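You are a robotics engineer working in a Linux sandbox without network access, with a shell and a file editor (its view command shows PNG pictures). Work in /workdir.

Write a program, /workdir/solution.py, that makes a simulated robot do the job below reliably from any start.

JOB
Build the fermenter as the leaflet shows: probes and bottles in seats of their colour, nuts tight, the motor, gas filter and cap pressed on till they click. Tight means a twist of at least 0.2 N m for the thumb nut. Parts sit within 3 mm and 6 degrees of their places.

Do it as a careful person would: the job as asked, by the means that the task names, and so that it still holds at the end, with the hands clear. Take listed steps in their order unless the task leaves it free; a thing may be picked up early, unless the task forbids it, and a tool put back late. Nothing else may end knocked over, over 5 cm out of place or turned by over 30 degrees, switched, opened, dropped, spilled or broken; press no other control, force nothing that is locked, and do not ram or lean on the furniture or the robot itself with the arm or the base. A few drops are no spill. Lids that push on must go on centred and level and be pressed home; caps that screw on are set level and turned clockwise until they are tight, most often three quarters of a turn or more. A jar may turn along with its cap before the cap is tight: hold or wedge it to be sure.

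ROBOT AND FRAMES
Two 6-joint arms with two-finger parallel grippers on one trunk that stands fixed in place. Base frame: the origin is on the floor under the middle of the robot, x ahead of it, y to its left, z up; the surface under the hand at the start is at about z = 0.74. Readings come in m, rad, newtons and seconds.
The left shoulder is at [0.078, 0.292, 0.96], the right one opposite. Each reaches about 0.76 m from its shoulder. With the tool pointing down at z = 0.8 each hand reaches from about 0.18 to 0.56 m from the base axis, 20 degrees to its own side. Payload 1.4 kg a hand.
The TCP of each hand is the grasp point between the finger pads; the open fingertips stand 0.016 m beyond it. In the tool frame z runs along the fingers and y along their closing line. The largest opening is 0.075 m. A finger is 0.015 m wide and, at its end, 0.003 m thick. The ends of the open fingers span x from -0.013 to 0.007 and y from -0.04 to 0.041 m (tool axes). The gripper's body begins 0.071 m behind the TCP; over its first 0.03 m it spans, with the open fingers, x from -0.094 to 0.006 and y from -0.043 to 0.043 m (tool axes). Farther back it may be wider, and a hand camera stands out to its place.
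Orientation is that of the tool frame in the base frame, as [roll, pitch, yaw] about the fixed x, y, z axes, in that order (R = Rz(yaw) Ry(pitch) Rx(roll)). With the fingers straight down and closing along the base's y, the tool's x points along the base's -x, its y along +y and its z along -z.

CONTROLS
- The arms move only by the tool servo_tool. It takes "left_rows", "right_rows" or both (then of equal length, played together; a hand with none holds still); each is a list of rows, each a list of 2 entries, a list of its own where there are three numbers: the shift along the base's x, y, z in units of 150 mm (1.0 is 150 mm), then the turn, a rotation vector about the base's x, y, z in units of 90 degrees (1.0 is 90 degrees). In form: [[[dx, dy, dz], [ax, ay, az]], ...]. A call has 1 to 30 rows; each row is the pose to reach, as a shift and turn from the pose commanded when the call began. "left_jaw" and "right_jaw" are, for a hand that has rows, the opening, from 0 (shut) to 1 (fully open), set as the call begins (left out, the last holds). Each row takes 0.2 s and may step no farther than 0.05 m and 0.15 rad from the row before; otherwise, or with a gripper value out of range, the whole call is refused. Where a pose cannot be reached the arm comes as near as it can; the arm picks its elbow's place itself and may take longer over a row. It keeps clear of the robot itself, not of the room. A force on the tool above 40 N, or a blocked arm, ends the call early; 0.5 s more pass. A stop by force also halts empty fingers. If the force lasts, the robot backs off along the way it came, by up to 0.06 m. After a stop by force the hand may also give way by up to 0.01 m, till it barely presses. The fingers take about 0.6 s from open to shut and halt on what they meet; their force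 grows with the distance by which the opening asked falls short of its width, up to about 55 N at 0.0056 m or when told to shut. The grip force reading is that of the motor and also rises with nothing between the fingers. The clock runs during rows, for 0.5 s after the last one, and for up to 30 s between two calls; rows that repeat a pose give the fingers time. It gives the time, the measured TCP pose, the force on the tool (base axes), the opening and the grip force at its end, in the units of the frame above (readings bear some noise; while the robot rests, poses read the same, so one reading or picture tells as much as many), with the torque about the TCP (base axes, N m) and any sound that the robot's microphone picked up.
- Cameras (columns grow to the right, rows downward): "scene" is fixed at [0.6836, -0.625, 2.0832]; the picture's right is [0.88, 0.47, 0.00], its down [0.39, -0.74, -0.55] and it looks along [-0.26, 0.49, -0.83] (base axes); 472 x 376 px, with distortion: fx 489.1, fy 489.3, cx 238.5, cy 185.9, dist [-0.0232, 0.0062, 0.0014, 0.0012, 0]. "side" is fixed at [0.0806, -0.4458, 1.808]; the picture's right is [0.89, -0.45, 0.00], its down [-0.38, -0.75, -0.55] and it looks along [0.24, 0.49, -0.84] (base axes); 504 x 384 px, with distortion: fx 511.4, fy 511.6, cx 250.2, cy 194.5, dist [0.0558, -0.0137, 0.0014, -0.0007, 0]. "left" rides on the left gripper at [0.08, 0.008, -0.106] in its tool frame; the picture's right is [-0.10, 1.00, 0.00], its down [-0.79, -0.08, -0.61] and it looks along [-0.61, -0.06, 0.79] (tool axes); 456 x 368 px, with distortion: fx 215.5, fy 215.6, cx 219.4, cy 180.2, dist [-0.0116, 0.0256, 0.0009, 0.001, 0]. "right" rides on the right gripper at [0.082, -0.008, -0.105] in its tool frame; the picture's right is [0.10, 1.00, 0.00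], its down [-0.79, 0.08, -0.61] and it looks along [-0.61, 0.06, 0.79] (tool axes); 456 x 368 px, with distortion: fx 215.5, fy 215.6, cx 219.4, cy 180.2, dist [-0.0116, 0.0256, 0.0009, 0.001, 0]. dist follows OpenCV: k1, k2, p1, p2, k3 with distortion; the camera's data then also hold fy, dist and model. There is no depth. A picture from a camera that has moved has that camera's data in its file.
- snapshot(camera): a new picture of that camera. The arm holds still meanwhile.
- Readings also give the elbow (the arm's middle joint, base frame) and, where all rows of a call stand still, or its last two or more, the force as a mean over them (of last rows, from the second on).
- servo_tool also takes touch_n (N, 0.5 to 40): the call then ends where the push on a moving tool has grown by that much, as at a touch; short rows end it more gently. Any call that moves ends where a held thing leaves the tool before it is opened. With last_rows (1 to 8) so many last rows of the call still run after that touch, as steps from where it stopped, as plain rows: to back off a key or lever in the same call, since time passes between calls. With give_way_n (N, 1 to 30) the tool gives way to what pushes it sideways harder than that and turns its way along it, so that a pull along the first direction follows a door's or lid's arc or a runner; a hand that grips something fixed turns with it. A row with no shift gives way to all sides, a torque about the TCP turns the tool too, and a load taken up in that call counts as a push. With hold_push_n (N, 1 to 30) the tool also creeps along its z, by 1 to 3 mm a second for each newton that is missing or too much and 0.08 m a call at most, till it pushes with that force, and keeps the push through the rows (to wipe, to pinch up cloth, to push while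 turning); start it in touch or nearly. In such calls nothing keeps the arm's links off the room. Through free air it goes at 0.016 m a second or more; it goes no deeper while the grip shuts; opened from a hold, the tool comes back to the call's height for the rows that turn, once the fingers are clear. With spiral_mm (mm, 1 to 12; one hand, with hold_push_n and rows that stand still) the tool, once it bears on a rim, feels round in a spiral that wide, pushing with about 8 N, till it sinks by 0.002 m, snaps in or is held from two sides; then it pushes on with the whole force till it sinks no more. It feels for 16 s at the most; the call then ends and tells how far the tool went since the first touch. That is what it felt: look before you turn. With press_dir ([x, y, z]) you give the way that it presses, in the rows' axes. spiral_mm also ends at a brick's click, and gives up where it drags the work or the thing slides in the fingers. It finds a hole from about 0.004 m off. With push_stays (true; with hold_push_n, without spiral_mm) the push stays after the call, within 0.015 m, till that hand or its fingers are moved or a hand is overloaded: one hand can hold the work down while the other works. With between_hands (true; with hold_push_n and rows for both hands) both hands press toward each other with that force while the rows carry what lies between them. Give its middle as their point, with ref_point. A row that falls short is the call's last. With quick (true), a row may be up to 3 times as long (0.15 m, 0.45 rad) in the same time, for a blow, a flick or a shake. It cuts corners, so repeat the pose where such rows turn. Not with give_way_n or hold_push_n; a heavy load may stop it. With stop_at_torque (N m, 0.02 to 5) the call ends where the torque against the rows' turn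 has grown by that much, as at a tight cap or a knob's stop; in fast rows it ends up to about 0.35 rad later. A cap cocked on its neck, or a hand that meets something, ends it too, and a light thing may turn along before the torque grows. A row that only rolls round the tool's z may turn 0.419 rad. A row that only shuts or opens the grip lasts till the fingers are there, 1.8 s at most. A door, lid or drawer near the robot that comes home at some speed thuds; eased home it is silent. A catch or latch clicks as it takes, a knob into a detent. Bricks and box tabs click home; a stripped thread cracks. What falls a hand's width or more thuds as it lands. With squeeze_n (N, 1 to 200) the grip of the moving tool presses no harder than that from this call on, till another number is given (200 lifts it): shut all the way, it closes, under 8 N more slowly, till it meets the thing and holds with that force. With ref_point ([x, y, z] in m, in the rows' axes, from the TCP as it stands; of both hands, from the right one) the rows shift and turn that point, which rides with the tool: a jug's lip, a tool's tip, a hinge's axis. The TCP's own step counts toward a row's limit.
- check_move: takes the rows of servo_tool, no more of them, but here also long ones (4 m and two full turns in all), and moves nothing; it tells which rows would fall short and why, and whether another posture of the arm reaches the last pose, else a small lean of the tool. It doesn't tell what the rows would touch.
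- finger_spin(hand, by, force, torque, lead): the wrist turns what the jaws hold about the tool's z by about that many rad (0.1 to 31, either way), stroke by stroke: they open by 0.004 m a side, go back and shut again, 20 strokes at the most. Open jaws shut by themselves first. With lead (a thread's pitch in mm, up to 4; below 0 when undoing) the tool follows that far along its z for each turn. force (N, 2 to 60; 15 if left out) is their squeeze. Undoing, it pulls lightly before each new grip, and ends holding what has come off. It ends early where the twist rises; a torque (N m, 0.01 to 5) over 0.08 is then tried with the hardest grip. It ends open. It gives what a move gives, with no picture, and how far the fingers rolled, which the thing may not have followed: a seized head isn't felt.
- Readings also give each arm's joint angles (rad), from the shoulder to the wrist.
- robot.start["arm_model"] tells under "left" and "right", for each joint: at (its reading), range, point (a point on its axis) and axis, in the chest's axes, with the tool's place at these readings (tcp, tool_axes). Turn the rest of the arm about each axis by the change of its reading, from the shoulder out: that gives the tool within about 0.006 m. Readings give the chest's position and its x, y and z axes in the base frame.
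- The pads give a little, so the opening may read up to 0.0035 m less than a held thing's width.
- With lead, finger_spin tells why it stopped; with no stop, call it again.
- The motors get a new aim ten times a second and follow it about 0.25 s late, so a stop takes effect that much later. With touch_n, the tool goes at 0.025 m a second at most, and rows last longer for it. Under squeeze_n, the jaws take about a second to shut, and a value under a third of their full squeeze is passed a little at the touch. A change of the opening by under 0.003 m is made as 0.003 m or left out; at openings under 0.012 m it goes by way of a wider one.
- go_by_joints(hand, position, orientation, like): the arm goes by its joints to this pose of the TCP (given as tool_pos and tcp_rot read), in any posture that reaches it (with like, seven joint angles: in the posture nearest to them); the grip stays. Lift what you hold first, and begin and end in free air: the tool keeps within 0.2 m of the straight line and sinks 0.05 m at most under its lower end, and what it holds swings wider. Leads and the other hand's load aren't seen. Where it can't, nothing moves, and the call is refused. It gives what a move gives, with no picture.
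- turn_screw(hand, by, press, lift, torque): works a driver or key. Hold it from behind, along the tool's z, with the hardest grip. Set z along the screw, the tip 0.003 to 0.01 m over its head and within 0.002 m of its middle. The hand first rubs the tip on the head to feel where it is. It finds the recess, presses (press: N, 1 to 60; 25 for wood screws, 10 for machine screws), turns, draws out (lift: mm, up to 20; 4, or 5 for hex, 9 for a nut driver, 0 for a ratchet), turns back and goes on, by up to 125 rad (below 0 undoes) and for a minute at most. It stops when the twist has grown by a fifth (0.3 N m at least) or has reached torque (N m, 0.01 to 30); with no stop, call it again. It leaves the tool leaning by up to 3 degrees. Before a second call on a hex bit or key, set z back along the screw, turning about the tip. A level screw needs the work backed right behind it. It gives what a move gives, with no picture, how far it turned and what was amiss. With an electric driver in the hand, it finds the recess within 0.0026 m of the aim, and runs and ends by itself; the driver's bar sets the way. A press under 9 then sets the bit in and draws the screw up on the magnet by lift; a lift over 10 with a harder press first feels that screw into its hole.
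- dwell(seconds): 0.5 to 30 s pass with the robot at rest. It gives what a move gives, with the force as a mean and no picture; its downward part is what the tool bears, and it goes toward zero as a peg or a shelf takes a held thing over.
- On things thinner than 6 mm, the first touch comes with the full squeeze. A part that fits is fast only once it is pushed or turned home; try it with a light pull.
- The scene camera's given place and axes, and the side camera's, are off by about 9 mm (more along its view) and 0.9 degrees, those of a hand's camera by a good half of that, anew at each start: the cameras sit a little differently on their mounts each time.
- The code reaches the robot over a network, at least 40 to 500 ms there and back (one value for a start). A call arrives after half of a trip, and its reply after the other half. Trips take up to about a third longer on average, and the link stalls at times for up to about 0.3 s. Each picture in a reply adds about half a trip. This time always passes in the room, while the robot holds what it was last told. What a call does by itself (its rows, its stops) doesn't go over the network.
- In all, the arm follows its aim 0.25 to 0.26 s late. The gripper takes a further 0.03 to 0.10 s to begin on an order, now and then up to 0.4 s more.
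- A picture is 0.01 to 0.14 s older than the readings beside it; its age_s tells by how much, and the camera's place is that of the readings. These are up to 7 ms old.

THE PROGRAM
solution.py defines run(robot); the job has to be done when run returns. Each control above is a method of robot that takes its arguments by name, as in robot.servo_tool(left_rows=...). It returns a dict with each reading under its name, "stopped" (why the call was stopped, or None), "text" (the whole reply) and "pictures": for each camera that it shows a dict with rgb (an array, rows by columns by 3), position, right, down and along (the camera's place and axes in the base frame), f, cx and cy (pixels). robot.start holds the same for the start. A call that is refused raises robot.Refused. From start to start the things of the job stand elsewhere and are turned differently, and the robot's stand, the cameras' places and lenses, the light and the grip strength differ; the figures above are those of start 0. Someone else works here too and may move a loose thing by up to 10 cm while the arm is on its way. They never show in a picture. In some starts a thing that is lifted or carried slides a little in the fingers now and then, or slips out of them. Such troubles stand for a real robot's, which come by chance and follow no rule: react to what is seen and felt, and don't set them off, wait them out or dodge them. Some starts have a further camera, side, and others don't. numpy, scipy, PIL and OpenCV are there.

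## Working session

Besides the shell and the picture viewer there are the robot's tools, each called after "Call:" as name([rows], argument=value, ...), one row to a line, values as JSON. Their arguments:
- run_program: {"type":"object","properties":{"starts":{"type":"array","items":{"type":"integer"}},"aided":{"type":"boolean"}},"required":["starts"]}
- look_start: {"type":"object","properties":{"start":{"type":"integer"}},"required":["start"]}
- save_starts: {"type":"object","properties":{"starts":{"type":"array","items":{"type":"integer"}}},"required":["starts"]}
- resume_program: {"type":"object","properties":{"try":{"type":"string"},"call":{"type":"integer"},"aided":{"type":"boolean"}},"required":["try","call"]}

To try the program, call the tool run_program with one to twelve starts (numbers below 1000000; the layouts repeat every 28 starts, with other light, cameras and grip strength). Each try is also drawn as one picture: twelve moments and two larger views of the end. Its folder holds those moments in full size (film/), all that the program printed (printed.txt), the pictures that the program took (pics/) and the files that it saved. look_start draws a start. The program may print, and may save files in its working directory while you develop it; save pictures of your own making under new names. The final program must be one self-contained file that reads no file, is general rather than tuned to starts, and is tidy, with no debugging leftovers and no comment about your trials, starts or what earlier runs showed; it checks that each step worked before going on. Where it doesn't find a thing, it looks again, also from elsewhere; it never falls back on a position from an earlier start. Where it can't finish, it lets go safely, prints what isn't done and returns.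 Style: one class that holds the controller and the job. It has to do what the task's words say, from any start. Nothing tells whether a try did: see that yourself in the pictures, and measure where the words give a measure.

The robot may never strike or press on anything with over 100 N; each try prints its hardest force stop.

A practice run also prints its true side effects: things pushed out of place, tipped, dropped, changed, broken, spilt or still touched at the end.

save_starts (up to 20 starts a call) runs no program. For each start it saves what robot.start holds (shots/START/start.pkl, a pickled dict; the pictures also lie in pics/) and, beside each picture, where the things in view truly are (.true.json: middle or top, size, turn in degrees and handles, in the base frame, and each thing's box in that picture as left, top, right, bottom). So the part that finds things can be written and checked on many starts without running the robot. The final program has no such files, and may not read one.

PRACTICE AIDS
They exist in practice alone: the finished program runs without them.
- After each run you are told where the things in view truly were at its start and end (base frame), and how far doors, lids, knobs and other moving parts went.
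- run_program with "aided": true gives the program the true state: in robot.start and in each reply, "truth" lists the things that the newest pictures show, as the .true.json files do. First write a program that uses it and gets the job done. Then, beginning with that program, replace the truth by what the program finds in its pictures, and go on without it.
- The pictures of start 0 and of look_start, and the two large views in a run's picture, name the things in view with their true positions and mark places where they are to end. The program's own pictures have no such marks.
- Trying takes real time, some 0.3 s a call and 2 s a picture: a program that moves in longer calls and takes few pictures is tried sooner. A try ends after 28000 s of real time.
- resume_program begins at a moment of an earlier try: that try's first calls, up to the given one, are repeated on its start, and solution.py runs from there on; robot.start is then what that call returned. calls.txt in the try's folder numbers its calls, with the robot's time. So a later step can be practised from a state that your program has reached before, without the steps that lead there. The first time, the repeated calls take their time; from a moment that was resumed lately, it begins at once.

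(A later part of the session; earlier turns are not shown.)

```bash
cd /workdir && cat src/e_parts.py
```

```text
# ---------------------------------------------------------------- the hand

FULL_OPENING = 75 * MM
PINCH = np.array([-2.5, 0, 4]) * MM
CROWDING_COST = np.array([0, 0.3, 1, 3, 8, 20, 500])
WOBBLE = doubt(0.5, 2)
RUNG = 30 * MM
RUNGS = np.array([pose(UP * RUNG)] + [pose((*polar(10 * MM, angle), RUNG)) for angle in range(0, 360, 60)])
DETOUR_COST = 7
CALLS_IN_STEP = 12
ATTEMPTS = 8
SPINS = np.arange(0, 360, 15) * DEG
TRIALS = np.array([(0, 0)] * 2 + [polar(0.55 * np.sqrt(k), 137.5 * k) for k in range(1, 11)]) * MM
TRUNK_MIDDLE, TRUNK_GUARD = (0, 0, 0.828), (0.169, 0.456, 0.036)
TRUNK_VEIL = make_shape(blocks=[(box(-85, 167, -454, 454, 55, 121), "void")])
FLOOR_VEIL = make_shape(blocks=[(box(-400, -210, -1000, 1000, -1, 0), "unknown")])
SIGHT_LINE = np.linspace((70, 0, -88), (18, 0, -8), 9) * MM


def pointing(heading, tilt):
    """The attitude of a tool that leans from straight down toward a heading, its camera behind."""
    return hinge(UP, heading) @ hinge((0, 1, 0), np.pi - np.asarray(tilt))


def lifted(tools, height):
    """Tool poses higher up; close to the trunk, which overhangs the table, also farther out."""
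    tools = raised(tools, height)
    tools[..., 0, 3] += np.clip(0.195 - tools[..., 0, 3], 0, 0.6 * height)
    return tools


def finger_shape(opening):
    tip = [(6, 0, 14.7), (6, 2.5, 14.7), (-3.3, 0, 16), (-3.3, 2, 16)]
    middle = [(6, 0, -12), (6, 7.3, -12), (-11.2, 0, 9.9), (-11.2, 2.5, 9.9)]
    root = [(6, 0, -50.6), (6, 23.4, -50.6), (-58.8, 0, -60), (-58.8, 22, -60), (6, 0, -60), (6, 23, -60)]
    return make_shape(blocks=[(np.add(corners, (0, opening / MM / 2, 0)) * (1, side, 1), "robot")
                              for corners in (tip + middle, middle + root) for side in (-1, 1)])


def palm_shape(opening):
    inner, outer = opening / MM / 2 - 1, opening / MM / 2 + 25
    return make_shape(blocks=[(box(-94, 7, -48, 48, -100, -52), "void"), (box(-30, 7, inner, outer, -62, -44), "void"),
                              (box(-30, 7, -outer, -inner, -62, -44), "void")])


def finger_back(z):
    """Where the back of a finger is, in mm along the tool's x, at so many mm along its z."""
    return np.interp(z, (-44, -38, -25, -12, 0, 10, 16), (-94, -68, -43, -29, -18, -11, -3))


def hand_points(opening):
    """Points on the fingers, palm, wrist and camera, each with the share of a margin that it
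    should keep above what lies under it."""
    points = []
    for z in (16, 13, 10, 5, 0, -6, -12, -18, -25, -31, -38, -44, -56):
        back, thickness = finger_back(z), np.interp(z, (-50, -12, 16), (23.5, 7.3, 2.3))
        xs = np.linspace(back, 6 if z < 16 else 2, int((6 - back) / 9) + 2)
        points += [(x, side * (opening / MM / 2 + y), z) for x in xs for y in (0, thickness) for side in (-1, 1)]
    points += itertools.product((-94, -60, -27, 6), (-46, -23, 0, 23, 46), (-54, -85))
    points += [(*np.add(polar(40, a), (-44, 0)), z) for a in range(0, 360, 45) for z in range(-120, -281, -32)]
    points += itertools.product((73, 88, 103), (-20, 0, 20), (-101, -133))
    points += [(x, 0, -114) for x in range(10, 70, 12)]
    points = np.array(points, float) * MM
    return points, np.clip((5 * MM - points[:, 2]) / (50 * MM), 0, 1)


def sleeve(start, end, radius):
    """Points around a straight link."""
    around = hinge(unit(end - start), np.arange(8) * 45 * DEG)[:, :3, :3] @ unit(np.cross(end - start, UP)) * radius
    return np.vstack([spot + around for spot in np.linspace(start, end, int(length(end - start) / 0.03) + 2)])


def scatter(frames, points):
    """Many points in each of many frames."""
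    return points @ frames[:, :3, :3].swapaxes(1, 2) + frames[:, None, :3, 3]


def crowding(reliefs, spots, shares=1.0):
    """For each set of spots, the cost of the narrowest margin around the things that it breaks."""
    broken = spots[..., 2:] < heights_at(reliefs, spots) + np.outer(shares, MARGINS).astype(np.float32)
    return CROWDING_COST[broken.any(1).sum(1)]


# ---------------------------------------------------------------- the parts (mm, degrees, newtons)

POSTS = [polar(77.9, angle) for angle in (0, 110, -110)]
PORTS = {paint: polar(36, 72 * k) for k, paint in enumerate(("red", "green", "blue", "yellow", "black"))}
SEATS = {"orange": (55.3, 110), "blue": (55.3, -110), "black": (-65.8, -112.8)}
RACK_HOLES = 0, -45, -90, -135, -180
WIDE_HOLE, RACK_PLATE = 45, 20
DECK, RACK_TOP, HEAD_TOP, PORT_TOP, BOSS_TOP, POST_TOP = 14.3, 120.3, 10.8, 22, 30, 148.3
LEVELS = TABLE_Z + np.array([0, DECK, RACK_TOP, 134.6]) * MM


def bottle_shape(paint):
    return make_shape([stack((18, 52.5, "white"), ((18, 11.2), 60.5, "white"), (13.5, 76, paint))])


SHAPES = {
    "robot": make_shape([stack((48, 250, "robot"), at=(60, y), foot=119) for y in (-300, 300)],
                        [(box(-85, 163, -450, 450, 55, 119), "robot")]),
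    "leaflet": make_shape(blocks=[([(x, y, z) for x, z in ((0, 5.5), (2, 4), (150.6, 265.5), (152.6, 264))
                                    for y in (-210, 210)], "paper")]),
    "base": make_shape([tube(60.4, 65.7, DECK, 41, "black"), tube(11.2, 15.4, DECK, 34.2, "black", SEATS["black"])]
                       + [tube(18.5, 22.3, DECK, 34.1, paint, SEATS[paint]) for paint in ("orange", "blue")]
                       + [stack((3.9, POST_TOP, "steel"), at=post, foot=DECK) for post in POSTS],
                       [(box(-87.5, 97.3, -135.2, 134.6, 5.3, DECK), "white")]),
    "rack": make_shape([disc(14.6, RACK_TOP, "steel", (0, WIDE_HOLE))],
                       [(box(-24, 24, -206.8, 72.8, 100.3, RACK_TOP), "white"),
                        (box(-24, 24, -206.8, -201.6, 3.7, 100.3), "white"),
                        (box(-24, 24, 67.6, 72.8, 3.7, 100.3), "white"), (box(-34, 34, -206.8, 72.8, 0, 3.7), "white")]),
    "vessel": make_shape([tube(53.6, 58.1, 96.9, 105, "glass")]),
    "cage": make_shape([tube(43.1, 49.6, 1.5, 2.5, "steel"), tube(43.1, 49.6, 86, 87.6, "steel")]),
    "ring": make_shape([(0, 0, [(59, 0, "red"), (62.8, 0, "red"), (62.8, 16, "red"), (51.9, 16, "red"),
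                                (51.9, 10, "maroon"), (59, 10, "maroon"), (59, 0, "maroon")])]),
    "head": make_shape([tube(14.35, 18.85, HEAD_TOP, BOSS_TOP, "steel"), disc(14.35, HEAD_TOP, "void")]
                       + [tube(5.4, 10.35, HEAD_TOP, PORT_TOP, paint, at) for paint, at in PORTS.items()]
                       + [disc(5.4, HEAD_TOP, "void", at) for at in PORTS.values()]
                       + [disc(4.8, HEAD_TOP, "hole", post) for post in POSTS],
                       [([(*np.add(at, polar(radius, angle)), z) for z in (0, HEAD_TOP)
                          for at, radius, step in [((0, 0), 63.9, 10)] + [(post, 13.2, 20) for post in POSTS]
                          for angle in range(0, 360, step)], "steel")]),
    "nut": make_shape([(0, 0, [(r, z, "gold") for r, z in ((4.7, 0), (8.5, 0), (8.5, 8.5), (13.2, 8.5), (13.2, 19),
                                                           (4.7, 19), (4.7, 0))])]),
    "stirrer": make_shape([stack((8.2, 8.6, "steel"), (3, 96.5, "steel"), (13.6, 112.4, "steel"), (17.9, 134, "steel"),
                                 (5.7, 144, "gold"))]),
    "yellow probe": make_shape([stack((2.4, 90.5, "steel"), (8.8, 120, "yellow"))]),
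    "blue probe": make_shape([stack((4.9, 100.5, "steel"), (8.8, 131.6, "blue"), (4.7, 140, "gold"))]),
    "black tube": make_shape([stack((3, 108.4, "steel"), (8.8, 131.5, "black"), (2.6, 142, "steel"))]),
    "green tube": make_shape([stack((4.6, 17, "steel"), (3, 106.4, "steel"), (8.8, 135.7, "green"),
                                    (2.8, 146, "steel"))]),
    "condenser": make_shape([stack((4.6, 24.3, "steel"), (8.8, 43.4, "red"), (11, 86.4, "steel"),
                                   ((11, 8.9), 89.4, "steel"), (5.9, 100, "steel"))]),
    "motor": make_shape([stack((16, 12.3, "steel"), (19.6, 51.3, "black"), ((19.6, 13.9), 56.8, "black"),
                               (7.9, 57, "steel"))]),
    "cap": make_shape([(0, 0, [(0, 12, "maroon"), (6.3, 12, "maroon"), (6.3, 0, "maroon"), (11.85, 0, "red"),
                               (11.85, 17.2, "red"), (0, 17.2, "red")])]),
    "filter": make_shape([(0, 0, [(0, 0, "white"), (7.8, 0, "white"), (7.8, 14, "white"), (13, 14, "white"),
                                  (13, 20.5, "white"), (11.1, 24.4, "white"), (7, 24.4, "green"),
                                  (2.1, 24.4, "white"), (2.1, 35, "white"), (0, 35, "white")])]),
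    "acid bottle": bottle_shape("orange"),
    "alkali bottle": bottle_shape("blue"),
    "vial": make_shape([stack((10.9, 42, "beige"), ((10.9, 7.5), 48.7, "beige"), (9.3, 64, "black"))]),
}


def resting(shape, slope):
    """The pose, on a level surface, of a shape that touches it with its axis at a slope in degrees."""
    turn = pose(turn=(0, (90 - slope) * DEG, 0))
    return pose((-apply(turn, shape.centre)[0], 0, -apply(turn, shape.points)[:, 2].min())) @ turn


def step(name, parent, seat, gates, pinch, width, wall=0, tilts=(-20, 50), weight=0.2, lies=(), hangs=0,
         foot=0, spare=18, release=7, clear=0, drop=0, aim=0.3, keyed=False, reversible=False, loose=False,
         clicks=False):
    """One step of the leaflet.

    seat: where the part's foot ends, in the frame of its parent.
    gates: the narrow places on the way there, as (height on the part, height on the parent).
    pinch, width, wall: the height, thickness and distance from the axis of what the fingers take.
    tilts: how far the hand may lean against the axis of the standing part.
    lies: the slopes of its axis at which it can rest, other than upright.
    hangs, foot: the height of the collar by which it hangs in the rack, and of a foot that can catch there.
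    spare, release: how much wider than the part the fingers open to take it and to let it go.
    clear: a height on the parent that the part has to pass over.
    drop: how far it slides by itself at the end, where the fingers can't follow.
    aim: how exactly it has to meet a gate.
    keyed, reversible: whether it fits one way round only, and whether it is the same upside down.
    loose, clicks: whether it has to be centred in a wide seat, and whether it has to click.
    """
    return Record(name=name, parent=parent, seat=np.array(seat) * MM, gates=np.array(gates) * MM, pinch=pinch * MM,
                  width=width * MM, wall=wall * MM, tilts=tilts, weight=weight, hangs=hangs * MM, foot=foot * MM,
                  spare=spare * MM, release=release * MM, clear=clear * MM, drop=drop * MM, aim=aim * MM,
                  keyed=keyed, reversible=reversible, loose=loose, clicks=clicks,
                  lies=[resting(SHAPES[name], slope) for slope in lies])


def probe_step(name, paint, collar, pinch, slope, width=17.6, **others):
    return step(name, "head", (*PORTS[paint], PORT_TOP - collar), [(0, PORT_TOP)], pinch, width, tilts=(-20, 55),
                hangs=collar, lies=[slope], **others)


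LEAFLET = [
    step("vessel", "base", (0, 0, DECK), [(0, 41)], 98, 6, wall=55.5, tilts=(-10, 40), weight=3.6, lies=[0],
         clear=POST_TOP, aim=0.8, loose=True),
    step("cage", "vessel", (0, 0, 5), [(0, 105)], 89, 5.5, wall=46.8, tilts=(-10, 55), weight=0.6, lies=[0], drop=25,
         release=4, aim=1.2, reversible=True, loose=True),
    step("ring", "vessel", (0, 0, 93), [(0, 101)], 17, 11, wall=57.4, tilts=(-10, 35)),
    step("head", "base", (0, 0, 123.8), [(0, POST_TOP)], 30, 37.7, tilts=(0, 35), weight=3.3, spare=4.5, release=4.5,
         aim=0.5, keyed=True),
    *[step("nut", "base", (*post, 141.4), [(0, POST_TOP)], 18, 27, lies=[35, 0, -90]) for post in POSTS],
    step("stirrer", "head", (0, 0, BOSS_TOP - 112.4), [(0, BOSS_TOP), (96.5, BOSS_TOP)], 129, 36, weight=0.8,
         hangs=112.4, lies=[4], aim=0.4),
    probe_step("yellow probe", "yellow", 90.5, 115, 4),
    probe_step("green tube", "green", 106.4, 132, 2.3, foot=17),
    probe_step("black tube", "black", 108.4, 128, 3),
    probe_step("blue probe", "blue", 100.5, 128, 2.2),
    step("motor", "stirrer", (0, 0, 134), [(0, 144)], 42, 39.5, weight=1.0, clicks=True, lies=[0, -90]),
    probe_step("condenser", "red", 24.3, 101, 0, width=11.8, spare=6.5),
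    step("cap", "condenser", (0, 0, 89.4), [(0, 100)], 16, 23.7, clicks=True, lies=[0, -90]),
    step("filter", "green tube", (0, 0, 135.7), [(0, 146)], 21, 26, clicks=True, lies=[22, 0, -42]),
    step("acid bottle", "base", (*SEATS["orange"], DECK), [(0, 34.1)], 74.5, 27, weight=0.5, lies=[0]),
    step("alkali bottle", "base", (*SEATS["blue"], DECK), [(0, 34.1)], 74.5, 27, weight=0.5, lies=[0]),
    step("vial", "base", (*SEATS["black"], DECK), [(0, 34.1)], 62, 19.5, lies=[0]),
]
SQUEEZE, LIGHT_PUSH, FIRM_PUSH = 40, 3.5, 29
THREAD_PITCH, THREAD_LENGTH = 1.25 * MM, 7.6 * MM
TIGHT_TWIST, SLIPPING_TWIST = 0.4, 0.3
SEARCH_ORDER = ["base", "rack", "leaflet", "condenser", "yellow probe", "green tube", "blue probe", "black tube",
                "ring", "head", "vessel", "cage", "acid bottle", "alkali bottle", "motor", "stirrer", "vial", "filter",
                "cap", "nut"]


def grips(part, upright):
    """The poses of the tool in a part's frame in which it can be held, and the drawback of each."""
    upright = upright or part.wall > 0
    tilts = range(part.tilts[0], part.tilts[1] + 1, 5) if upright else range(-180, 180, 6)
    sides = (-part.wall, part.wall) if part.wall else (0,)
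    headings = range(0, 360, 18) if part.keyed else (0,)
    pinch = part.pinch if upright else part.pinch - 3 * MM
    choices = list(itertools.product(tilts, (0,) if upright else (0, 4, 8), sides, headings))
    tools = np.array([pose((0, side, pinch)) @ pointing(heading * DEG, tilt * DEG) @ pose(-PINCH - UP * shy * MM)
                      for tilt, shy, side, heading in choices])
    drawbacks = np.array([min(((tilt - 8) / 18) ** 2, 5) + shy / 3 for tilt, shy, _, _ in choices])
    x, y, z = np.moveaxis(scatter(inverse(tools), SHAPES[part.name].points) / MM, -1, 0)
    fouled = (x < 7) & (x > finger_back(z) - 1) & (z < np.where(abs(y) > part.width / MM / 2 + 2.5, 17, -48))
    usable = upright | ~fouled.any(1)
    return tools[usable], drawbacks[usable]


def make_berth(parent, local, gates=(), clear=0.0, home=False):
    """A place to put a part, with its gates as (height on the part, lift at which it is met)."""
    gates = [(height, level - height - local[2, 3]) for height, level in gates]
    rise = max(clear - local[2, 3], 10 * MM, *(entry for _, entry in gates)) + 13 * MM
    return Record(parent=parent, local=local, gates=gates, rise=rise, home=home, spin=0.0, felt=0.0)
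```

```bash
cd /workdir && cat sh.sh; cat dev.py | head -120 | cut -c1-200; cat dev2.py | cut -c1-200
```

```text
# sh.sh run/start step sedrange [regex]
awk "/==== STEP $2 /{f=1;next} /==== STEP/{f=0} f" runs/${1/\//_start}/log.txt | grep -E "${4:-dip in|press|LET GO|hold moved|PRINT|plan}" | sed -E 's/ [0-9]+s c[0-9]+//; s/ gates \[[^]]*\]//; s/ dq \[[^]]*\]//; s/ M \[[^]]*\]//; s/ +/ /g; s/ z \[.*//' | cut -c1-${5:-120} | sed -n "$3"


# ================= development wrapper
import pickle, time, traceback, sys, os
np.set_printoptions(precision=1, suppress=True, linewidth=200)
cv2.setNumThreads(1)
TRUE={'vessel':'culture vessel','cage':'baffle cage','ring':'sealing ring','head':'fermenter head','nut':'thumb nut','stirrer':'stirrer','green tube':'green gas tube','black tube':'black sampling tube
D=Record(calls=0,pics=0,t=0,fits=[],log=None,last=None,reply=None,depth=0)
def say(*a):
    print(f'[{D.calls} p{D.pics} {D.t:.0f}s c{time.process_time():.0f}]'+' '*D.depth,*a,file=D.log,flush=True)
class Spy:
    def __init__(s,r): s.r=r; s.start=r.start; s.Refused=r.Refused
    def __getattr__(s,n):
        def f(**k):
            D.calls+=1
            try: o=getattr(s.r,n)(**k)
            except s.Refused as e: say('REFUSED',n,e); raise
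            D.t=o.get('time_s',D.t)
            if D.t>TMAX: say('TIME OUT'); raise SystemExit
            if n=='snapshot': D.pics+=1; D.last=o
            else:
                D.reply=o
                odd=[(x,o[x]) for x in o if not x.startswith(('left_','right_','chest','left joints allow','right joints allow')) and x not in('text','time_s','pictures','truth','stops so far') and o[
                if odd: say('REPLY',str(odd)[:300])
                pickle.dump((D.calls,n,k,{x:v for x,v in o.items() if x not in('pictures','text')}),D.cf); D.cf.flush()
            return o
        return f
def patch(name):
    def deco(g):
        old=getattr(Builder,name,None)
        if old: setattr(Builder,name,lambda s,*a,**k:g(old,s,*a,**k))
    return deco
@patch('observe')
def _(old,s,arm,view,thing,*a,**k):
    f0=frame_of(thing); c0=view.camera; sp=s.spread_in_view(arm,thing,f0)[1]
    fit=old(s,arm,view,thing,*a,**k); D.fits.append(dict(name=thing.name,i=s.things.index(thing),f0=f0,c0=c0,spread=sp,play=thing.play,fit=fit)); return fit
@patch('look')
def _(old,s,arm,*a,**k):
    D.fits=[]
    try: return old(s,arm,*a,**k)
    finally:
        p=dict(D.last['pictures'][arm.name]); p['rgb']=cv2.imencode('.png',np.asarray(p['rgb'],np.uint8))[1]
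        pickle.dump(dict(n=D.pics,call=D.calls,arm=arm.name,pic=p,camera=frame_of(arm.camera),tool=frame_of(arm.tool),opening=arm.opening,joints=arm.joints,held=arm.held and s.things.index(arm.held),t
        say('look',arm.name[0],' '.join(f"{f['name'][:6]}:{f['fit'].support:.2f}/{f['fit'].evidence:.0f}/{getattr(f['fit'],'shift',0):.1f}" for f in D.fits if f['fit'].evidence))
@patch('weigh')
def _(old,s,thing,*a):
    r=old(s,thing,*a); r.w=r.score; D.w.append(r); return r
@patch('locate')
def _(old,s,thing,*a,**k):
    D.w=[]; r=old(s,thing,*a,**k); c=apply(frame_of(thing),(0,0,thing.shape.height/2))
    e=[c-np.array(t['centre']) for t in D.truth if t['name']==TRUE.get(thing.name)]
    say('locate',thing.name,r,*[f'{x.score:.2f}({x.w:.2f})@{x.frame[0,3]*1e3:.0f},{x.frame[1,3]*1e3:.0f},t{np.arccos(x.frame[2,2].clip(-1,1))/DEG:.0f}' for x in sorted(D.w,key=lambda x:-x.score)[:3]],
def dump(s,name):
    d=dict(s.__dict__); d.pop('robot'); d['views']=[]; pickle.dump((d,D.calls,D.pics),open(name,'wb'))
#DEV2
def run(robot):
    D.log=open('log.txt','w'); D.lf=open('looks.pkl','wb'); D.cf=open('calls.pkl','wb')
    st=int(os.getcwd().split('start')[-1].split('_')[0]); D.start=st; sys.path.append('/workdir'); from lay import truth; D.truth=truth(st%28)
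    D.B=np.array([t for t in D.truth if 'yellow' in t['name']][0]['centre'])+(-.10025,.24835,-.09)
    try:
        if robot.start.get('time_s',1)>0.5:
            s=Builder.__new__(Builder); d,D.calls,D.pics=pickle.load(open(open('/workdir/resume.txt').read().strip(),'rb')); s.__dict__.update(d); s.robot=Spy(robot)
            for t,p in zip(s.parts,LEAFLET): t.part=p
            for t in s.things: t.shape=SHAPES[t.name]
            resumed(s)
        else:
            s=Builder(Spy(robot)); s.build()
    except SystemExit: pass
    except Exception: say('EXC',traceback.format_exc())
    import resource; say('END mem',resource.getrusage(0).ru_maxrss//1000)
def tr(s,thing):
    T=[t for t in (D.last.get('truth') or []) if t['name']==TRUE.get(thing.name)]
    if not T: return ''
    c=apply(frame_of(thing),(0,0,thing.shape.height/2)); t=min(T,key=lambda t:length(c-t['centre']))
    return f"TRUE {(np.array(t['handles'][0] if thing.name=='head' and 0 else t['centre'])-D.B)*1e3} z {np.array(t['foot_top_z'])*1e3-740} tilt {t['tilt']} yaw {t['yaw']} est {apply(inverse(frame_of(s
def att(T): z=T[:3,2]; return f'{T[:3,3]*1e3} tilt {np.arccos(-z[2])/DEG:.0f} hd {np.arctan2(-T[0,1],T[1,1])/DEG:.0f}'
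def six(T): return f'{T[:3,3]*1e3}{rotation_vector(T)*1e3}'
def arm_state(a): return f'op {a.opening*1e3:.1f} F {np.array(a.force)} M {a.moment}'
@patch('prepare')
def _(old,s,*a):
    r=old(s,*a)
    for a in s.arms: say(a.name,'off',a.offsets*1e3,'stand',(apply(a.stand.local,a.chain.points[0])-a.chain.points[0])*1e3,rotation_vector(a.stand.local)*1e3,'flange',six(a.flange.local),'drag',a.drag
    say('base',six(frame_of(s.base)),'rack',s.rack.local[:3,3]*1e3,'leaflet',six(s.leaflet.local)); return r
@patch('assemble')
def _(old,s):
    dump(s,'stateA.pkl'); say('==== ASSEMBLE')
    if STOP==0: raise SystemExit
    if before(s): return
    old(s); say('==== ALL DONE'); after(s)
@patch('persist')
def _(old,s,thing,action,*a):
    if action.__name__!='fit': return old(s,thing,action,*a)
    if thing.done: return
    i=s.parts.index(thing); dump(s,f'state{i}.pkl'); say('==== STEP',i,thing.name)
    if i>=STOP: raise SystemExit
    D.t0=D.t
    try: return old(s,thing,action,*a)
    except (RuntimeError,TimeoutError) as e:
        say('PRINT GAVE UP',thing.name)
        if i<4: raise SystemExit
        D.t0=1e9; s.retire()
@patch('carry')
def _(old,s,thing,m,*a):
    say('plan',thing.name,m.arm.name,f'cost {m.cost:.1f}','held' if m.arm.held else att(frame_of(thing)@m.turn@m.hold),m.opening,'home' if m.berth.home else frame_of(m.berth)[:3,3]*1e3); return old(s,
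@patch('turn')
def _(old,s,arm,tools,opening=None,**k):
    r=old(s,arm,tools,opening,**k)
    if not opening: say(' turned',opening,apply(frame_of(arm.tool)-tools[-1],PINCH)*1e3,f'q6 {arm.joints[5]:.3f}',(arm.aim-arm.joints)*1e3,arm_state(arm),D.reply[arm.name+'_finger_force'])
    return r
@patch('screw')
def _(old,s,nut,*a):
    say('screw',s.parts.index(nut),a); r=old(s,nut,*a); say('SCREWED',r,s.place_in(s.home_berth(nut),nut)*1e3,tr(s,nut),'| head',tr(s,s.parts[3])); return r
@patch('recover')
def _(old,s,thing,*a):
    r=old(s,thing,*a); say('RECOVERED',thing.known,tr(s,thing)); return r
def print(*a,**k):
    import builtins
    if 'file' not in k: say('PRINT',*a)
    else: builtins.print(*a,**k)
@patch('slide')
def _(old,s,arm,goal,*a,**k):
    r=old(s,arm,goal,*a,**k); say(' slide err',(frame_of(arm.tool)-goal)[:3,3]*1e3,arm_state(arm)); return r
@patch('cross')
def _(old,s,arm,goal,*a,**k):
    r=old(s,arm,goal,*a,**k); say(' cross',arm.name[0],att(goal),'err',(frame_of(arm.tool)-goal)[:3,3]*1e3); return r
@patch('steer')
def _(old,s,arm,miss,*a,**k):
    m=miss(frame_of(arm.tool)); c=D.calls; r=old(s,arm,miss,*a,**k); say(' steer',m*1e3,'->',miss(frame_of(arm.tool))*1e3,D.calls-c); return r
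@patch('set_jaws')
def _(old,s,arm,*a,**k):
    r=old(s,arm,*a,**k); say(' jaws',a[:1],arm_state(arm),D.reply[arm.name+'_finger_force']); return r
@patch('bring')
def _(old,s,arm,berth,*a): D.berth=berth; return old(s,arm,berth,*a)
def inb(s,t): P=inverse(frame_of(D.berth))@frame_of(t); return f'in berth {P[:3,3]*1e3} axis {P[:2,2]*1e3}'
@patch('dip')
def _(old,s,arm,*a):
    q=arm.joints; r=old(s,arm,*a); say(' dip',*((inb(s,arm.held),'gates',np.array([e for _,e in D.berth.gates])*1e3) if arm.held else ()),f'want {a[1]*1e3:.1f}','dq',(arm.joints-q)*1e3,arm_state(arm))
@patch('press')
def _(old,s,arm,*a):
    r=old(s,arm,*a); say(' press',a,s.clicked,inb(s,arm.held) if arm.held else '',arm_state(arm)); return r
@patch('check_hold')
def _(old,s,arm,*a):
    t=arm.held; l=t.local; r=old(s,arm,*a); say(' hold moved',six(pose(-PINCH)@t.local@inverse(l)@pose(PINCH)),tr(s,t)); return r
@patch('let_go')
def _(old,s,arm,*a):
    t=arm.held; r=old(s,arm,*a); say(' LET GO',t.name,t.seen,inb(s,t),tr(s,t)); return r
def resumed(s): s.assemble()
@patch('plan_fishing')
def _(old,s,nut):
    f=old(s,nut); say('FISH',f and (f.probe.name,f.move.arm.name,round(f.move.cost),round(f.cost),(frame_of(f.end)-frame_of(nut))[:2,3]*1e3)); return f
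@patch('search')
def _(old,s,t):
    say('SEARCH',t.name)
    if D.t-getattr(D,'t0',1e9)>500: raise TimeoutError
    r=old(s,t); say('FOUND',t.name,'axis',frame_of(t)[:3,2]*100,tr(s,t)); return r
@patch('inspect')
def _(old,s,t,*a):
    r=old(s,t,*a); say('INSPECTED',t.name,t.seen,t.missed); return r
```

```bash
cd /workdir && bash sh.sh 024/63 9 1,60p "" 190
```

```text
[659 p126] plan green tube left cost 16.5 [529.1 -77.4 886.5] tilt 50 hd -45 0.03560000000000001 home
[667 p127] dip in berth [ 132.9 -271.1 15.6] axis [-2.3 -2.2] want -8.1 op 16.6 F [-0.3 -0.3 -2.3]
[669 p128] hold moved [ 0.1 -0.1 -0.6][-1.8 15.1 2.1] TRUE [ 99.2 -291.4 141. ]
[673 p128] dip in berth [ 130.4 -272.3 28.1] axis [0.4 2.5] want -20.1 op 16.6 F [ 3.8 -2. -2.2]
[675 p128] dip in berth [ 129.9 -268.2 16.8] axis [ 5.2 -6.6] want -7.5 op 16.6 F [ 1.5 -0.7 -2.6]
[677 p129] hold moved [ 0.1 0. -0.2][-0.2 7.4 0.2] TRUE [ 100.2 -292.4 144. ]
[679 p129] dip in berth [ 130.1 -271.9 28.2] axis [-3.1 6.4] want -17.6 op 16.6 F [ 3.1 -3.3 -2.3]
[681 p129] dip in berth [ 130.7 -270. 19.4] axis [-3.8 -0.4] want -7.3 op 16.6 F [ 2.1 -1.9 -0.8]
[690 p129] dip in berth [ 130.1 -272.1 28.2] axis [-10.2 10.3] want -16.1 op 16.6 F [ 3. -2.2 -2.2]
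[692 p129] dip in berth [ 131. -269.8 20.7] axis [-6.4 -1.9] want -5.5 op 16.6 F [ 2.1 -1.2 -1. ]
[694 p130] hold moved [ 0.1 0. -0.2][-0.5 9.9 0.6] TRUE [ 101.2 -294.4 148. ]
[700 p130] dip in berth [ 128.7 -272. 27.7] axis [-2.9 3.4] want -14.5 op 16.6 F [ 2. -2. -1.5]
[702 p130] dip in berth [ 130.3 -269.8 18. ] axis [-0.9 -6.3] want -6.0 op 16.6 F [ 1.3 -1.6 -1.5]
[707 p130] dip in berth [ 129.9 -270.8 26.3] axis [-7. 1.7] want -17.6 op 16.6 F [ 1.4 -0.7 -1.8]
[710 p130] dip in berth [ 129.5 -271.3 28.1] axis [-7.7 4.1] want -9.9 op 16.6 F [ 3.4 -3. -1.4]
[712 p130] dip in berth [ 129.8 -268.1 16.6] axis [-0.5 -9.1] want -7.7 op 16.6 F [ 1.8 -1.5 -1.9]
[714 p131] hold moved [ 0. 0. -0.1][-0.1 3.5 0.2] TRUE [ 100.2 -295.4 145. ]
[720 p131] dip in berth [ 128.7 -271.4 26.2] axis [-5.2 3. ] want -17.9 op 16.6 F [ 2.3 -1.6 -1.5]
[729 p131] dip in berth [ 130.4 -270.4 28. ] axis [-10.3 3.3] want -9.6 op 16.6 F [ 2.9 -2.9 -2.6]
[731 p131] dip in berth [ 129.5 -270.2 19.2] axis [-1.1 0.4] want -7.8 op 16.6 F [ 1.5 -1.7 -1.2]
[735 p131] dip in berth [ 128.4 -271.5 25.8] axis [-3.9 7.6] want -16.8 op 16.6 F [-0.7 0.3 -2.1]
[742 p132] hold moved [ 0. 0. -0.][-0.1 4. 0.1] TRUE [ 101.2 -294.4 153. ]
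[751 p132] dip in berth [ 129.4 -270.6 27.6] axis [-6.5 4.6] want -9.5 op 16.6 F [ 0.9 -1.1 -1.5]
[753 p132] dip in berth [ 129.6 -269.8 17.5] axis [ 0.7 -5.6] want -11.8 op 16.6 F [ 2.5 -1.3 -0.6]
[757 p132] dip in berth [ 129.7 -270.7 27.7] axis [-9.8 2. ] want -18.7 op 16.6 F [ 2.5 -1.3 -2.7]
[759 p132] dip in berth [ 128.3 -271. 15.1] axis [ 4.9 -2.2] want -8.9 op 16.6 F [ 0.7 -1.3 -2.2]
[762 p132] dip in berth [ 128.5 -272.3 27.6] axis [-6.5 9.2] want -20.4 op 16.6 F [ 3.5 -2.1 -1.1]
[768 p133] LET GO green tube True in berth [ 131.2 -271.9 -41.7] axis [-9.4 1.9] TRUE [ 100.2 -293.4 87. ]
[768 p133] PRINT green tube: it catches on something
[771 p134] plan green tube left cost 16.6 [529. -77.1 886.8] tilt 50 hd -45 0.03560000000000001 home
[779 p135] dip in berth [ 132.9 -271.6 17.7] axis [-8.1 3.2] want -8.3 op 16.6 F [ 2.1 -0.8 -0.9]
[781 p136] hold moved [ 0.5 -0. -0.4][-1.4 14.2 1.7] TRUE [ 98.2 -292.4 143. ]
[787 p136] dip in berth [ 130.8 -271.9 27.9] axis [-7.5 3.6] want -18.4 op 16.6 F [ 1.8 -2.1 -2.5]
[789 p136] dip in berth [ 131. -272.2 19.3] axis [-8.5 6.9] want -7.2 op 16.6 F [ 2.1 -0.6 -1. ]
[791 p137] hold moved [ 0.1 0. -0.2][-0.3 9.3 0.3] TRUE [ 101.2 -293.4 146. ]
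[797 p137] dip in berth [ 131.3 -272.2 27.5] axis [-10.7 6.6] want -17.0 op 16.6 F [ 1.3 -0.5 -1.2]
[800 p137] dip in berth [ 130.2 -271.3 27.6] axis [-9. 5.3] want -9.1 op 16.6 F [ 1.9 -0.4 -2.4]
[802 p138] hold moved [ 0.1 0. -0.2][-0.2 9.9 0.2] TRUE [ 101.2 -294.4 155. ]
[811 p138] dip in berth [ 128.9 -271.5 27.8] axis [-2. 0.3] want -8.2 op 16.6 F [ 0.3 -0.2 -1.8]
[813 p138] dip in berth [ 129.5 -271.7 16.9] axis [ 0.5 -1.6] want -7.4 op 16.6 F [ 0.1 -0.7 -1.1]
[819 p138] dip in berth [ 130.3 -270.9 27.9] axis [-9.6 5.2] want -19.3 op 16.8 F [ 2.1 -2.1 -2.4]
[821 p138] dip in berth [ 129.5 -271.4 16.7] axis [-4. 3.9] want -9.5 op 16.6 F [ 2.8 -1.3 -1.1]
[829 p138] dip in berth [ 130.2 -271. 27.8] axis [-14.5 10.1] want -20.0 op 16.6 F [ 3.6 -1.7 -2.5]
[831 p138] dip in berth [ 130.1 -271.1 16.5] axis [-2.4 0.5] want -7.8 op 16.8 F [ 0.3 -0.7 -1.4]
[832 p139] hold moved [ 0. -0. -0.1][-0.1 3.7 0.1] TRUE [ 101.2 -295.4 144. ]
[835 p139] dip in berth [ 129. -271.3 26.9] axis [-8.5 5.3] want -20.3 op 16.8 F [ 3.1 -3.2 -1.2]
[844 p139] dip in berth [ 129.9 -269.4 26.4] axis [-10.6 1.1] want -9.1 op 16.8 F [ 1.5 -0.9 -2.1]
[853 p139] dip in berth [ 128.6 -271. 27. ] axis [-5.8 5.3] want -9.4 op 16.6 F [ 1. -1.4 -3. ]
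[862 p140] hold moved [ 0. -0. -0.][-0.1 3.4 0.1] TRUE [ 100.2 -294.4 155. ]
[871 p140] dip in berth [ 129.5 -270.3 27.3] axis [-6.3 1.7] want -8.6 op 16.6 F [ 1.7 -1. -3.1]
[878 p140] dip in berth [ 129.4 -269.9 27.4] axis [-7.9 1.4] want -8.7 op 16.6 F [ 1.7 -0.7 -2.3]
[887 p140] dip in berth [ 127.5 -271.5 27.5] axis [ 0.2 10.3] want -8.6 op 16.6 F [ 0.9 -0.8 -1.7]
[893 p141] LET GO green tube True in berth [ 131.9 -271.3 -41.5] axis [-14. 6.3] TRUE [ 101.2 -293.4 87. ]
[893 p141] PRINT green tube: it catches on something
[896 p142] plan green tube left cost 17.5 [529. -76.1 886.9] tilt 51 hd -45 0.03560000000000001 home
[906 p143] dip in berth [ 134.1 -273.1 16.6] axis [-15.3 12.6] want -7.8 op 16.8 F [ 0.5 -0.5 -2. ]
[908 p144] hold moved [ 0.2 0. -0.3][-2.5 17.6 3. ] TRUE [ 99.2 -291.4 141. ]
[913 p144] dip in berth [ 131.1 -271.2 27.1] axis [-9.9 5.3] want -21.0 op 16.8 F [ 0.5 -0.7 -1.2]
[914 p145] hold moved [ 0.1 0. -0.2][-0.3 10.1 0.3] TRUE [ 101.2 -293.4 154. ]
[923 p145] dip in berth [ 130.1 -269.9 27.2] axis [-4.6 -1.8] want -8.5 op 16.8 F [ 0.6 -1.5 -1.7]
```

```bash
cd /workdir && bash sh.sh 024/63 9 '$!d' "" 190 >/dev/null; for s in 63 82; do echo == $s; bash sh.sh 024/$s 9 p "dip in|steer|hold moved|plan|slide" 150 | tail -24; done
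```

```text
== 63
[1100 p155] dip in berth [ 128.8 -273. 27.9] axis [-18.6 16. ] want -19.6 op 16.8 F [ 2. -2.5 -2.2]
[1101 p155] slide err [-1. 0.4 -2.3] op 16.8 F [ 0.7 -0.7 -0.4]
[1102 p155] dip in berth [ 131.4 -272.1 18.2] axis [-15.5 9.2] want -8.3 op 16.8 F [ 2.4 -2.4 -1. ]
[1103 p155] steer [-0.9 -1.4] -> [-1.1 -0.4] 1
[1104 p156] hold moved [ 0. 0. -0.][ 0. 2.1 -0. ] TRUE [ 102.3 -294.4 145. ]
[1112 p156] steer [-1. -0.1] -> [-1. -0.] 8
[1113 p156] dip in berth [ 132.6 -271.4 27.9] axis [-25.5 13.3] want -18.3 op 16.8 F [ 3.8 -3.2 -0.7]
[1114 p156] slide err [-1.2 1.4 -4.7] op 16.8 F [-0.9 1.6 -1.9]
[1115 p156] dip in berth [ 132.4 -271.5 21.5] axis [-24.2 8.7] want -10.7 op 16.8 F [ 2.4 -1.6 -0.6]
[1122 p156] steer [ 4.7 -0.6] -> [-0.5 -0.3] 7
[1123 p156] dip in berth [ 130.9 -269.2 31.4] axis [-28.1 8.4] want -17.3 op 16.8 F [ 1.6 -1.5 -0.7]
[1124 p156] slide err [-0.8 -1.9 0.9] op 16.8 F [ 2.4 -3.2 0.6]
[1125 p157] hold moved [ 0. 0. -0.][ 0.1 1.6 -0.2] TRUE [ 99.2 -294.4 206. ]
[1129 p158] hold moved [ 0. 0. -0.1][ 0.5 -7. -0.6] TRUE [ 15.2 37.7 232. ]
[1130 p158] dip in berth [ 1.2 4. 112.2] axis [ 11. -24.2] want 9.1 op 16.8 F [-1.2 2. -1. ]
[1132 p158] steer [0.2 4.5] -> [-1. 0.4] 2
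[1133 p159] hold moved [ 0. 0. -0.1][ 0.3 -4. -0.4] TRUE [ 14.2 34.7 222. ]
[1141 p159] steer [-0.8 1. ] -> [ 1.5 -0.1] 8
[1142 p159] dip in berth [-0.7 1.1 99.5] axis [ 40.6 -23.7] want 11.6 op 16.8 F [-1.5 0.7 -0.4]
[1143 p159] slide err [-0.2 -0.3 -1. ] op 16.8 F [-0.4 1.2 -1.2]
[1144 p159] slide err [ 0.4 -0.2 -0.6] op 16.8 F [-0.2 0.6 -0.7]
[1145 p159] slide err [ 0.7 -0.2 -0.3] op 16.8 F [ 0.6 -0.7 0. ]
[1146 p159] slide err [-0.3 0.8 0.9] op 16.8 F [-0.5 -1.5 1.5]
[1150 p159] slide err [ 0.2 -0.5 0.2] op 23.7 F [ 0.1 -2.1 0.1]
== 82
[974 p119] hold moved [ 0. -0. -0.][-0.7 1.5 0.9] TRUE [ 102.3 -294.4 144. ]
[975 p119] steer [-0.3 0.6] -> [-0.1 0.1] 1
[976 p119] dip in berth [ 130.5 -273. 28.2] axis [-8.5 20.7] want -18.2 op 16.7 F [ 1.1 -1.4 -2.5]
[984 p119] steer [-0.4 -2.9] -> [-1. -0.1] 8
[985 p119] dip in berth [ 131.1 -269.9 28.3] axis [-10.5 14.2] want -7.8 op 16.7 F [ 2.6 -1.3 -2.8]
[993 p119] steer [-0.4 5.1] -> [-0.9 0.1] 8
[994 p119] dip in berth [ 127.8 -273.7 28. ] axis [-2.1 22.7] want -8.3 op 16.7 F [ 2. -2. -2.7]
[1002 p119] steer [-5.9 -3.3] -> [-4.8 -0.3] 8
[1003 p120] hold moved [ 0. -0. -0.][-0.6 2.2 0.7] TRUE [ 100.2 -292.4 155. ]
[1011 p120] steer [-5.3 -0.7] -> [-5.4 0.1] 8
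[1012 p120] dip in berth [ 129.9 -270.8 33. ] axis [-19.5 13.6] want -7.8 op 16.7 F [ 1.4 -2. 0. ]
[1013 p120] slide err [-1. -2.5 2.7] op 16.7 F [-2.1 2.9 -1.6]
[1014 p121] hold moved [ 0.1 -0. -0.2][ -0.3 -14.6 0.4] TRUE [ 99.2 -295.4 208. ]
[1017 p122] hold moved [ 0. 0. -0.1][ 0.2 -1.4 -0.3] TRUE [ 13.3 32.7 230. ]
[1018 p122] dip in berth [ 1.9 0.5 112. ] axis [12.4 -0.3] want 6.7 op 16.7 F [-0.9 0.4 -0.4]
[1018 p122] steer [0.7 0.6] -> [0.7 0.6] 0
[1019 p123] hold moved [ 0. 0. -0.1][ 0.2 -0.7 -0.2] TRUE [ 13.3 32.7 224. ]
[1027 p123] steer [0.2 0.6] -> [-0.4 -0.7] 8
[1028 p123] dip in berth [ -1.1 0.1 100. ] axis [53.1 4.5] want 14.0 op 16.7 F [-1.6 0. -0.7]
[1029 p123] slide err [ 0.5 1.8 -0.5] op 16.7 F [ 0.6 0. -0.9]
[1030 p123] slide err [0.8 1. 0.3] op 16.7 F [-1.4 -1.1 -0.6]
[1031 p123] slide err [ 1.1 0.5 -0.2] op 16.7 F [-1.1 -0.5 -1.9]
[1032 p123] slide err [-0.1 0.6 1.6] op 16.7 F [-1. 0.6 -0.6]
[1036 p123] slide err [ 0.7 -0.2 0. ] op 23.7 F [-0.7 -0.2 0.5]
```

```bash
cd /workdir && bash sh.sh 024/82 9 1,32p "dip in|steer|hold moved|plan|slide|jaws" 150; for s in 57 59 60 62 67 68 71 72 78; do bash sh.sh 024/$s 9 1p "plan" 150; done
```

```text
[515 p90] plan green tube left cost 11.8 [ 479.5 -126.5 886.7] tilt 50 hd -60 0.03560000000000001 home
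[522 p91] slide err [-1.6 -0.4 -0.1] op 35.8 F [-2.1 0.8 -0.9]
[524 p91] steer [-1.6 -0.4] -> [-0.1 0.7] 2
[525 p91] jaws (0,) op 16.7 F [ 0.8 -0.4 -0.5] 36.6
[526 p91] slide err [-0.2 -1. -0.1] op 16.7 F [ 0.4 -0.1 -0.8]
[527 p91] dip in berth [ 131.2 -274.4 18.1] axis [-10. 7.7] want -6.1 op 16.7 F [ 0.2 -1.7 -0.5]
[529 p91] steer [3.8 0.2] -> [ 1.2 -0. ] 2
[530 p92] hold moved [ 0.5 -0.1 -0.2][ 5.2 17.7 -6.1] TRUE [ 100.2 -292.4 144. ]
[538 p92] steer [-0.5 0.8] -> [-0. -0.9] 8
[539 p92] dip in berth [ 129. -273.3 28.7] axis [0.2 8.1] want -18.5 op 16.7 F [ 1.4 -1.4 -2.4]
[540 p92] slide err [-0.1 1.9 -1.2] op 16.7 F [-1.8 1. -0.3]
[541 p92] dip in berth [ 131.7 -271.8 25. ] axis [-10.5 9.7] want -7.3 op 16.7 F [ 1.7 -0.6 -1.9]
[542 p92] steer [0.1 1.4] -> [0.7 1. ] 1
[543 p93] hold moved [ 0.1 -0. -0.2][-1.8 11.7 2.4] TRUE [ 100.2 -293.4 153. ]
[547 p93] steer [-1.2 1.1] -> [-0.1 -0.2] 4
[548 p93] dip in berth [ 130.1 -272.4 27.3] axis [-7.1 5.7] want -10.1 op 16.7 F [ 3.7 -2.7 -2.5]
[552 p93] steer [-0.1 -0.7] -> [0.2 0.1] 4
[553 p93] dip in berth [ 130.5 -271.7 27.4] axis [-8.2 4.6] want -8.5 op 16.7 F [ 5.2 -2.9 -1.9]
[555 p93] steer [-1.3 1. ] -> [-1. 1.1] 2
[556 p94] hold moved [ 0.1 -0. -0.1][-1. 3.4 1.3] TRUE [ 101.2 -294.4 155. ]
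[564 p94] steer [-1.4 1.3] -> [-1.2 -0.2] 8
[565 p94] dip in berth [ 129.2 -272.2 27.7] axis [-5.8 4.5] want -8.4 op 16.7 F [ 5.3 -3.4 -2.4]
[573 p94] steer [-1.7 -1.7] -> [-1.3 -0.2] 8
[574 p94] dip in berth [ 130.7 -271.4 27.7] axis [-9.6 3.3] want -8.5 op 16.7 F [ 2.8 -4. -2.4]
[575 p94] steer [-0.4 0.7] -> [-0. 0.1] 1
[576 p94] dip in berth [ 130. -271.8 27.6] axis [-7.5 4.2] want -8.4 op 16.7 F [ 2.5 -2.6 -3.7]
[580 p94] steer [-2.1 0.5] -> [-1.7 -0.2] 4
[581 p95] hold moved [ 0. -0. -0.1][-0.7 1.6 0.9] TRUE [ 100.2 -294.4 155. ]
[589 p95] steer [-2. 0.2] -> [-2. -0.5] 8
[590 p95] dip in berth [ 128.9 -272.3 27.8] axis [-3.9 5.8] want -8.5 op 16.7 F [ 3.1 -3.1 -2.4]
[598 p95] steer [-1.2 -2.7] -> [-1.2 -0.4] 8
[599 p95] dip in berth [ 130.9 -271.1 28. ] axis [-9.5 3.2] want -8.7 op 16.7 F [ 2.8 -2.3 -2. ]
[516 p114] plan green tube right cost 10.8 [ 477.1 -146.1 886.9] tilt 45 hd 15 0.03560000000000001 home
[502 p98] plan green tube right cost 8.1 [ 479.3 -235.1 888.3] tilt 30 hd 15 0.03560000000000001 home
[572 p113] plan green tube right cost 9.7 [ 480.5 -186.8 887.6] tilt 40 hd 15 0.03560000000000001 home
[595 p146] plan green tube right cost 5.5 [ 428.3 -239.2 888.5] tilt 25 hd 15 0.03560000000000001 home
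[573 p105] plan green tube right cost 8.2 [ 528.9 -296.4 888.1] tilt 30 hd 0 0.03560000000000001 home
[488 p94] plan green tube left cost 11.4 [478.5 -74.9 887.4] tilt 41 hd -45 0.03560000000000001 home
[516 p115] plan green tube right cost 4.1 [ 432. -291.3 889. ] tilt 20 hd -60 0.03560000000000001 home
[513 p95] plan green tube left cost 12.7 [ 527. -143.3 886.3] tilt 55 hd -45 0.03560000000000001 home
[708 p144] plan green tube right cost 4.8 [ 477.4 -188.1 887.5] tilt 40 hd 15 0.03560000000000001 home
```

```bash
cd /workdir && grep -n "==== STEP" runs/024_start72/log.txt | cut -c1-60 | tr '\n' ' '; awk '/^\[(29[0-9]|3[0-3][0-9]) /' runs/024_start72/log.txt | sed -E 's/ [0-9]+s c[0-9]+//; s/ gates \[[^]]*\]//; s/ dq \[[^]]*\]//; s/ M \[[^]]*\]//; s/ +/ /g' | grep -v turned | cut -c1-210 | tail -32
```

```text
65:[41 p17 120s c38] ==== STEP 0 vessel 95:[66 p23 169s c41] ==== STEP 1 cage 125:[87 p29 207s c45] ==== STEP 2 ring 171:[126 p40 291s c64] ==== STEP 3 head 199:[152 p46 334s c67] ==== STEP 4 nut 244:[206 p53 461s c71] ==== STEP 5 nut 289:[273 p62 617s c75] ==== STEP 6 nut 447:[457 p84 970s c88] ==== STEP 7 stirrer 479:[484 p90 1011s c91] ==== STEP 8 yellow probe 508:[513 p95 1064s c93] ==== STEP 9 green tube 551:[572 p102 1162s c96] ==== STEP 10 black tube 580:[600 p107 1214s c99] ==== STEP 11 blue probe 874:[1013 p146 1852s c146] ==== STEP 12 motor 900:[1046 p151 1905s c149] ==== STEP 13 condenser 929:[1079 p159 1959s c152] ==== STEP 14 cap 997:[1143 p173 2074s c159] ==== STEP 15 filter 1024:[1166 p178 2115s c162] ==== STEP 16 acid bottle 1069:[1214 p188 2206s c166] ==== STEP 17 alkali bottle 1094:[1245 p193 2258s c170] ==== STEP 18 vial [301 p65] cross r [403.9 75.2 928.4] tilt 7 hd -60 err [ -4.4 -1.7 -12.2]
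[302 p66] look r base:0.79/127/1.5 rack:0.80/19/0.2 head:0.86/255/0.3 nut:0.67/47/0.2 nut:0.63/42/0.3 stirre:0.63/53/0.2 motor:0.70/17/0.1 alkali:0.64/54/0.3
[302 p66] hold moved [-0.2 0.3 0.4][17. -1.5 2.1] TRUE [-32.8 -75.3 161. ] z [146. 175.] tilt 19 yaw 46.0 est [-32.5 -73.8 160.7]
[304 p66] steer [-6.6 -1.1] -> [0.3 1.1] 2
[305 p67] look r base:0.78/126/1.2 rack:0.76/22/0.1 head:0.85/255/1.0 nut:0.68/46/0.3 nut:0.65/43/0.1 stirre:0.61/53/0.4 motor:0.85/8/0.1 alkali:0.62/55/0.5
[305 p67] hold moved [-0.1 0.1 0.2][4.7 0.1 0.6] TRUE [-25.7 -73.3 162. ] z [148. 176.] tilt 18 yaw 46.0 est [-24.8 -72.3 161.7]
[308 p67] steer [1.4 0.3] -> [0.2 0.2] 3
[309 p67] dip in berth [0.8 1. 7.7] axis [21.3 29.3] want 9.6 op 27.7 F [0.1 0. 2.7]
[310 p67] steer [0.9 1. ] -> [0.6 0.8] 1
[311 p68] look r base:0.78/125/0.2 rack:0.75/22/0.4 head:0.85/252/0.4 nut:0.69/45/0.2 nut:0.60/43/0.1 stirre:0.64/53/0.3 motor:0.81/8/0.1 alkali:0.68/55/0.3
[311 p68] hold moved [-0. 0.1 0.1][ 6.1 -0.5 0.7] TRUE [-26.7 -73.3 162. ] z [148. 176.] tilt 18 yaw 46.0 est [-25.7 -72.2 161.6]
[314 p68] steer [0.6 0.6] -> [-0.1 -0.1] 3
[315 p68] dip in berth [0.5 0.7 8. ] axis [32.7 35.8] want 18.1 op 27.7 F [2.3 1. 4.1]
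[317 p68] steer [0.8 0.3] -> [-0.1 0.2] 2
[318 p68] dip in berth [-0.2 0.9 7.7] axis [38.3 36.3] want 11.5 op 27.7 F [-0.2 -0.9 2. ]
[322 p68] steer [-0.2 1.8] -> [0.9 0.6] 4
[323 p69] look r base:0.78/124/0.6 rack:0.77/23/0.2 head:0.84/255/0.6 nut:0.68/47/0.2 nut:0.63/43/0.1 stirre:0.60/54/0.3 motor:0.77/9/0.0 alkali:0.65/55/0.1
[323 p69] hold moved [-0.1 0.1 0.1][ 5. -0.3 0.6] TRUE [-25.7 -74.3 160. ] z [146. 174.] tilt 18 yaw 46.0 est [-24.6 -73.5 159.8]
[325 p69] steer [1.7 0. ] -> [ 0.3 -0.1] 2
[326 p69] dip in berth [ 1.4 1.2 -0.8] axis [46.2 42.2] want 8.9 op 27.7 F [-3.9 -3. -0.8]
[328 p69] press (3.5,) False in berth [2.4 1.9 0.6] axis [40.9 38.3] op 27.7 F [-1.2 0.4 1.4]
[329 p69] jaws (0.0347,) op 34.7 F [-3.2 -2. -1.1] 0.0
[330 p69] REPLY [('stopped', 'stopped in row 5 (right hand): the force on the tool passed its limit at 40 N (the readings are from after the stop); the commanded pose is now the measured one'), ('stopped in row
[330 p69] PRINT nut: stopped in row 5 (right hand): the force on the tool passed its limit at 40 N (the readings are from after the stop); the commanded pose is now the measured one
[332 p69] jaws (0.0397,) op 40.9 F [-2.1 -1.3 -0.5] 0.0
[334 p70] look r base:0.66/184/2.5 rack:0.32/53/0.2 head:0.80/198/1.2 nut:0.79/31/0.3 nut:0.81/15/0.6 nut:0.74/33/2.5 stirre:0.59/45/1.5 yellow:0.12/3/0.0 motor:0.69/22/2.7 alkali:0.58/39/5.0
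[334 p70] RECOVERED True TRUE [-21.8 -75.3 151. ] z [141. 160.] tilt 0 yaw 48.0 est [-25.7 -73.3 151.5]
[334 p70] screw 6 (5.73, inf, 15)
[335 p70] cross r [ 220. -560. 1040.] tilt 17 hd -57 err [ 2.9 -1.8 1.3]
[336 p70] cross l [401.8 73.3 933.8] tilt 5 hd 41 err [-2.1 0.3 2.1]
[337 p71] look l base:0.78/311/3.5 rack:0.22/137/0.9 cage:0.29/15/2.1 ring:0.61/11/0.8 head:0.81/143/0.9 nut:0.86/9/0.1 nut:0.70/18/0.1 nut:0.68/41/0.2 stirre:0.47/16/1.4 yellow:0.09/12/0.5 motor:0.69/75/0.6
[338 p71] slide err [-0.5 -1.8 0.8] op 39.2 F [-3.9 2.3 -1.7]
```

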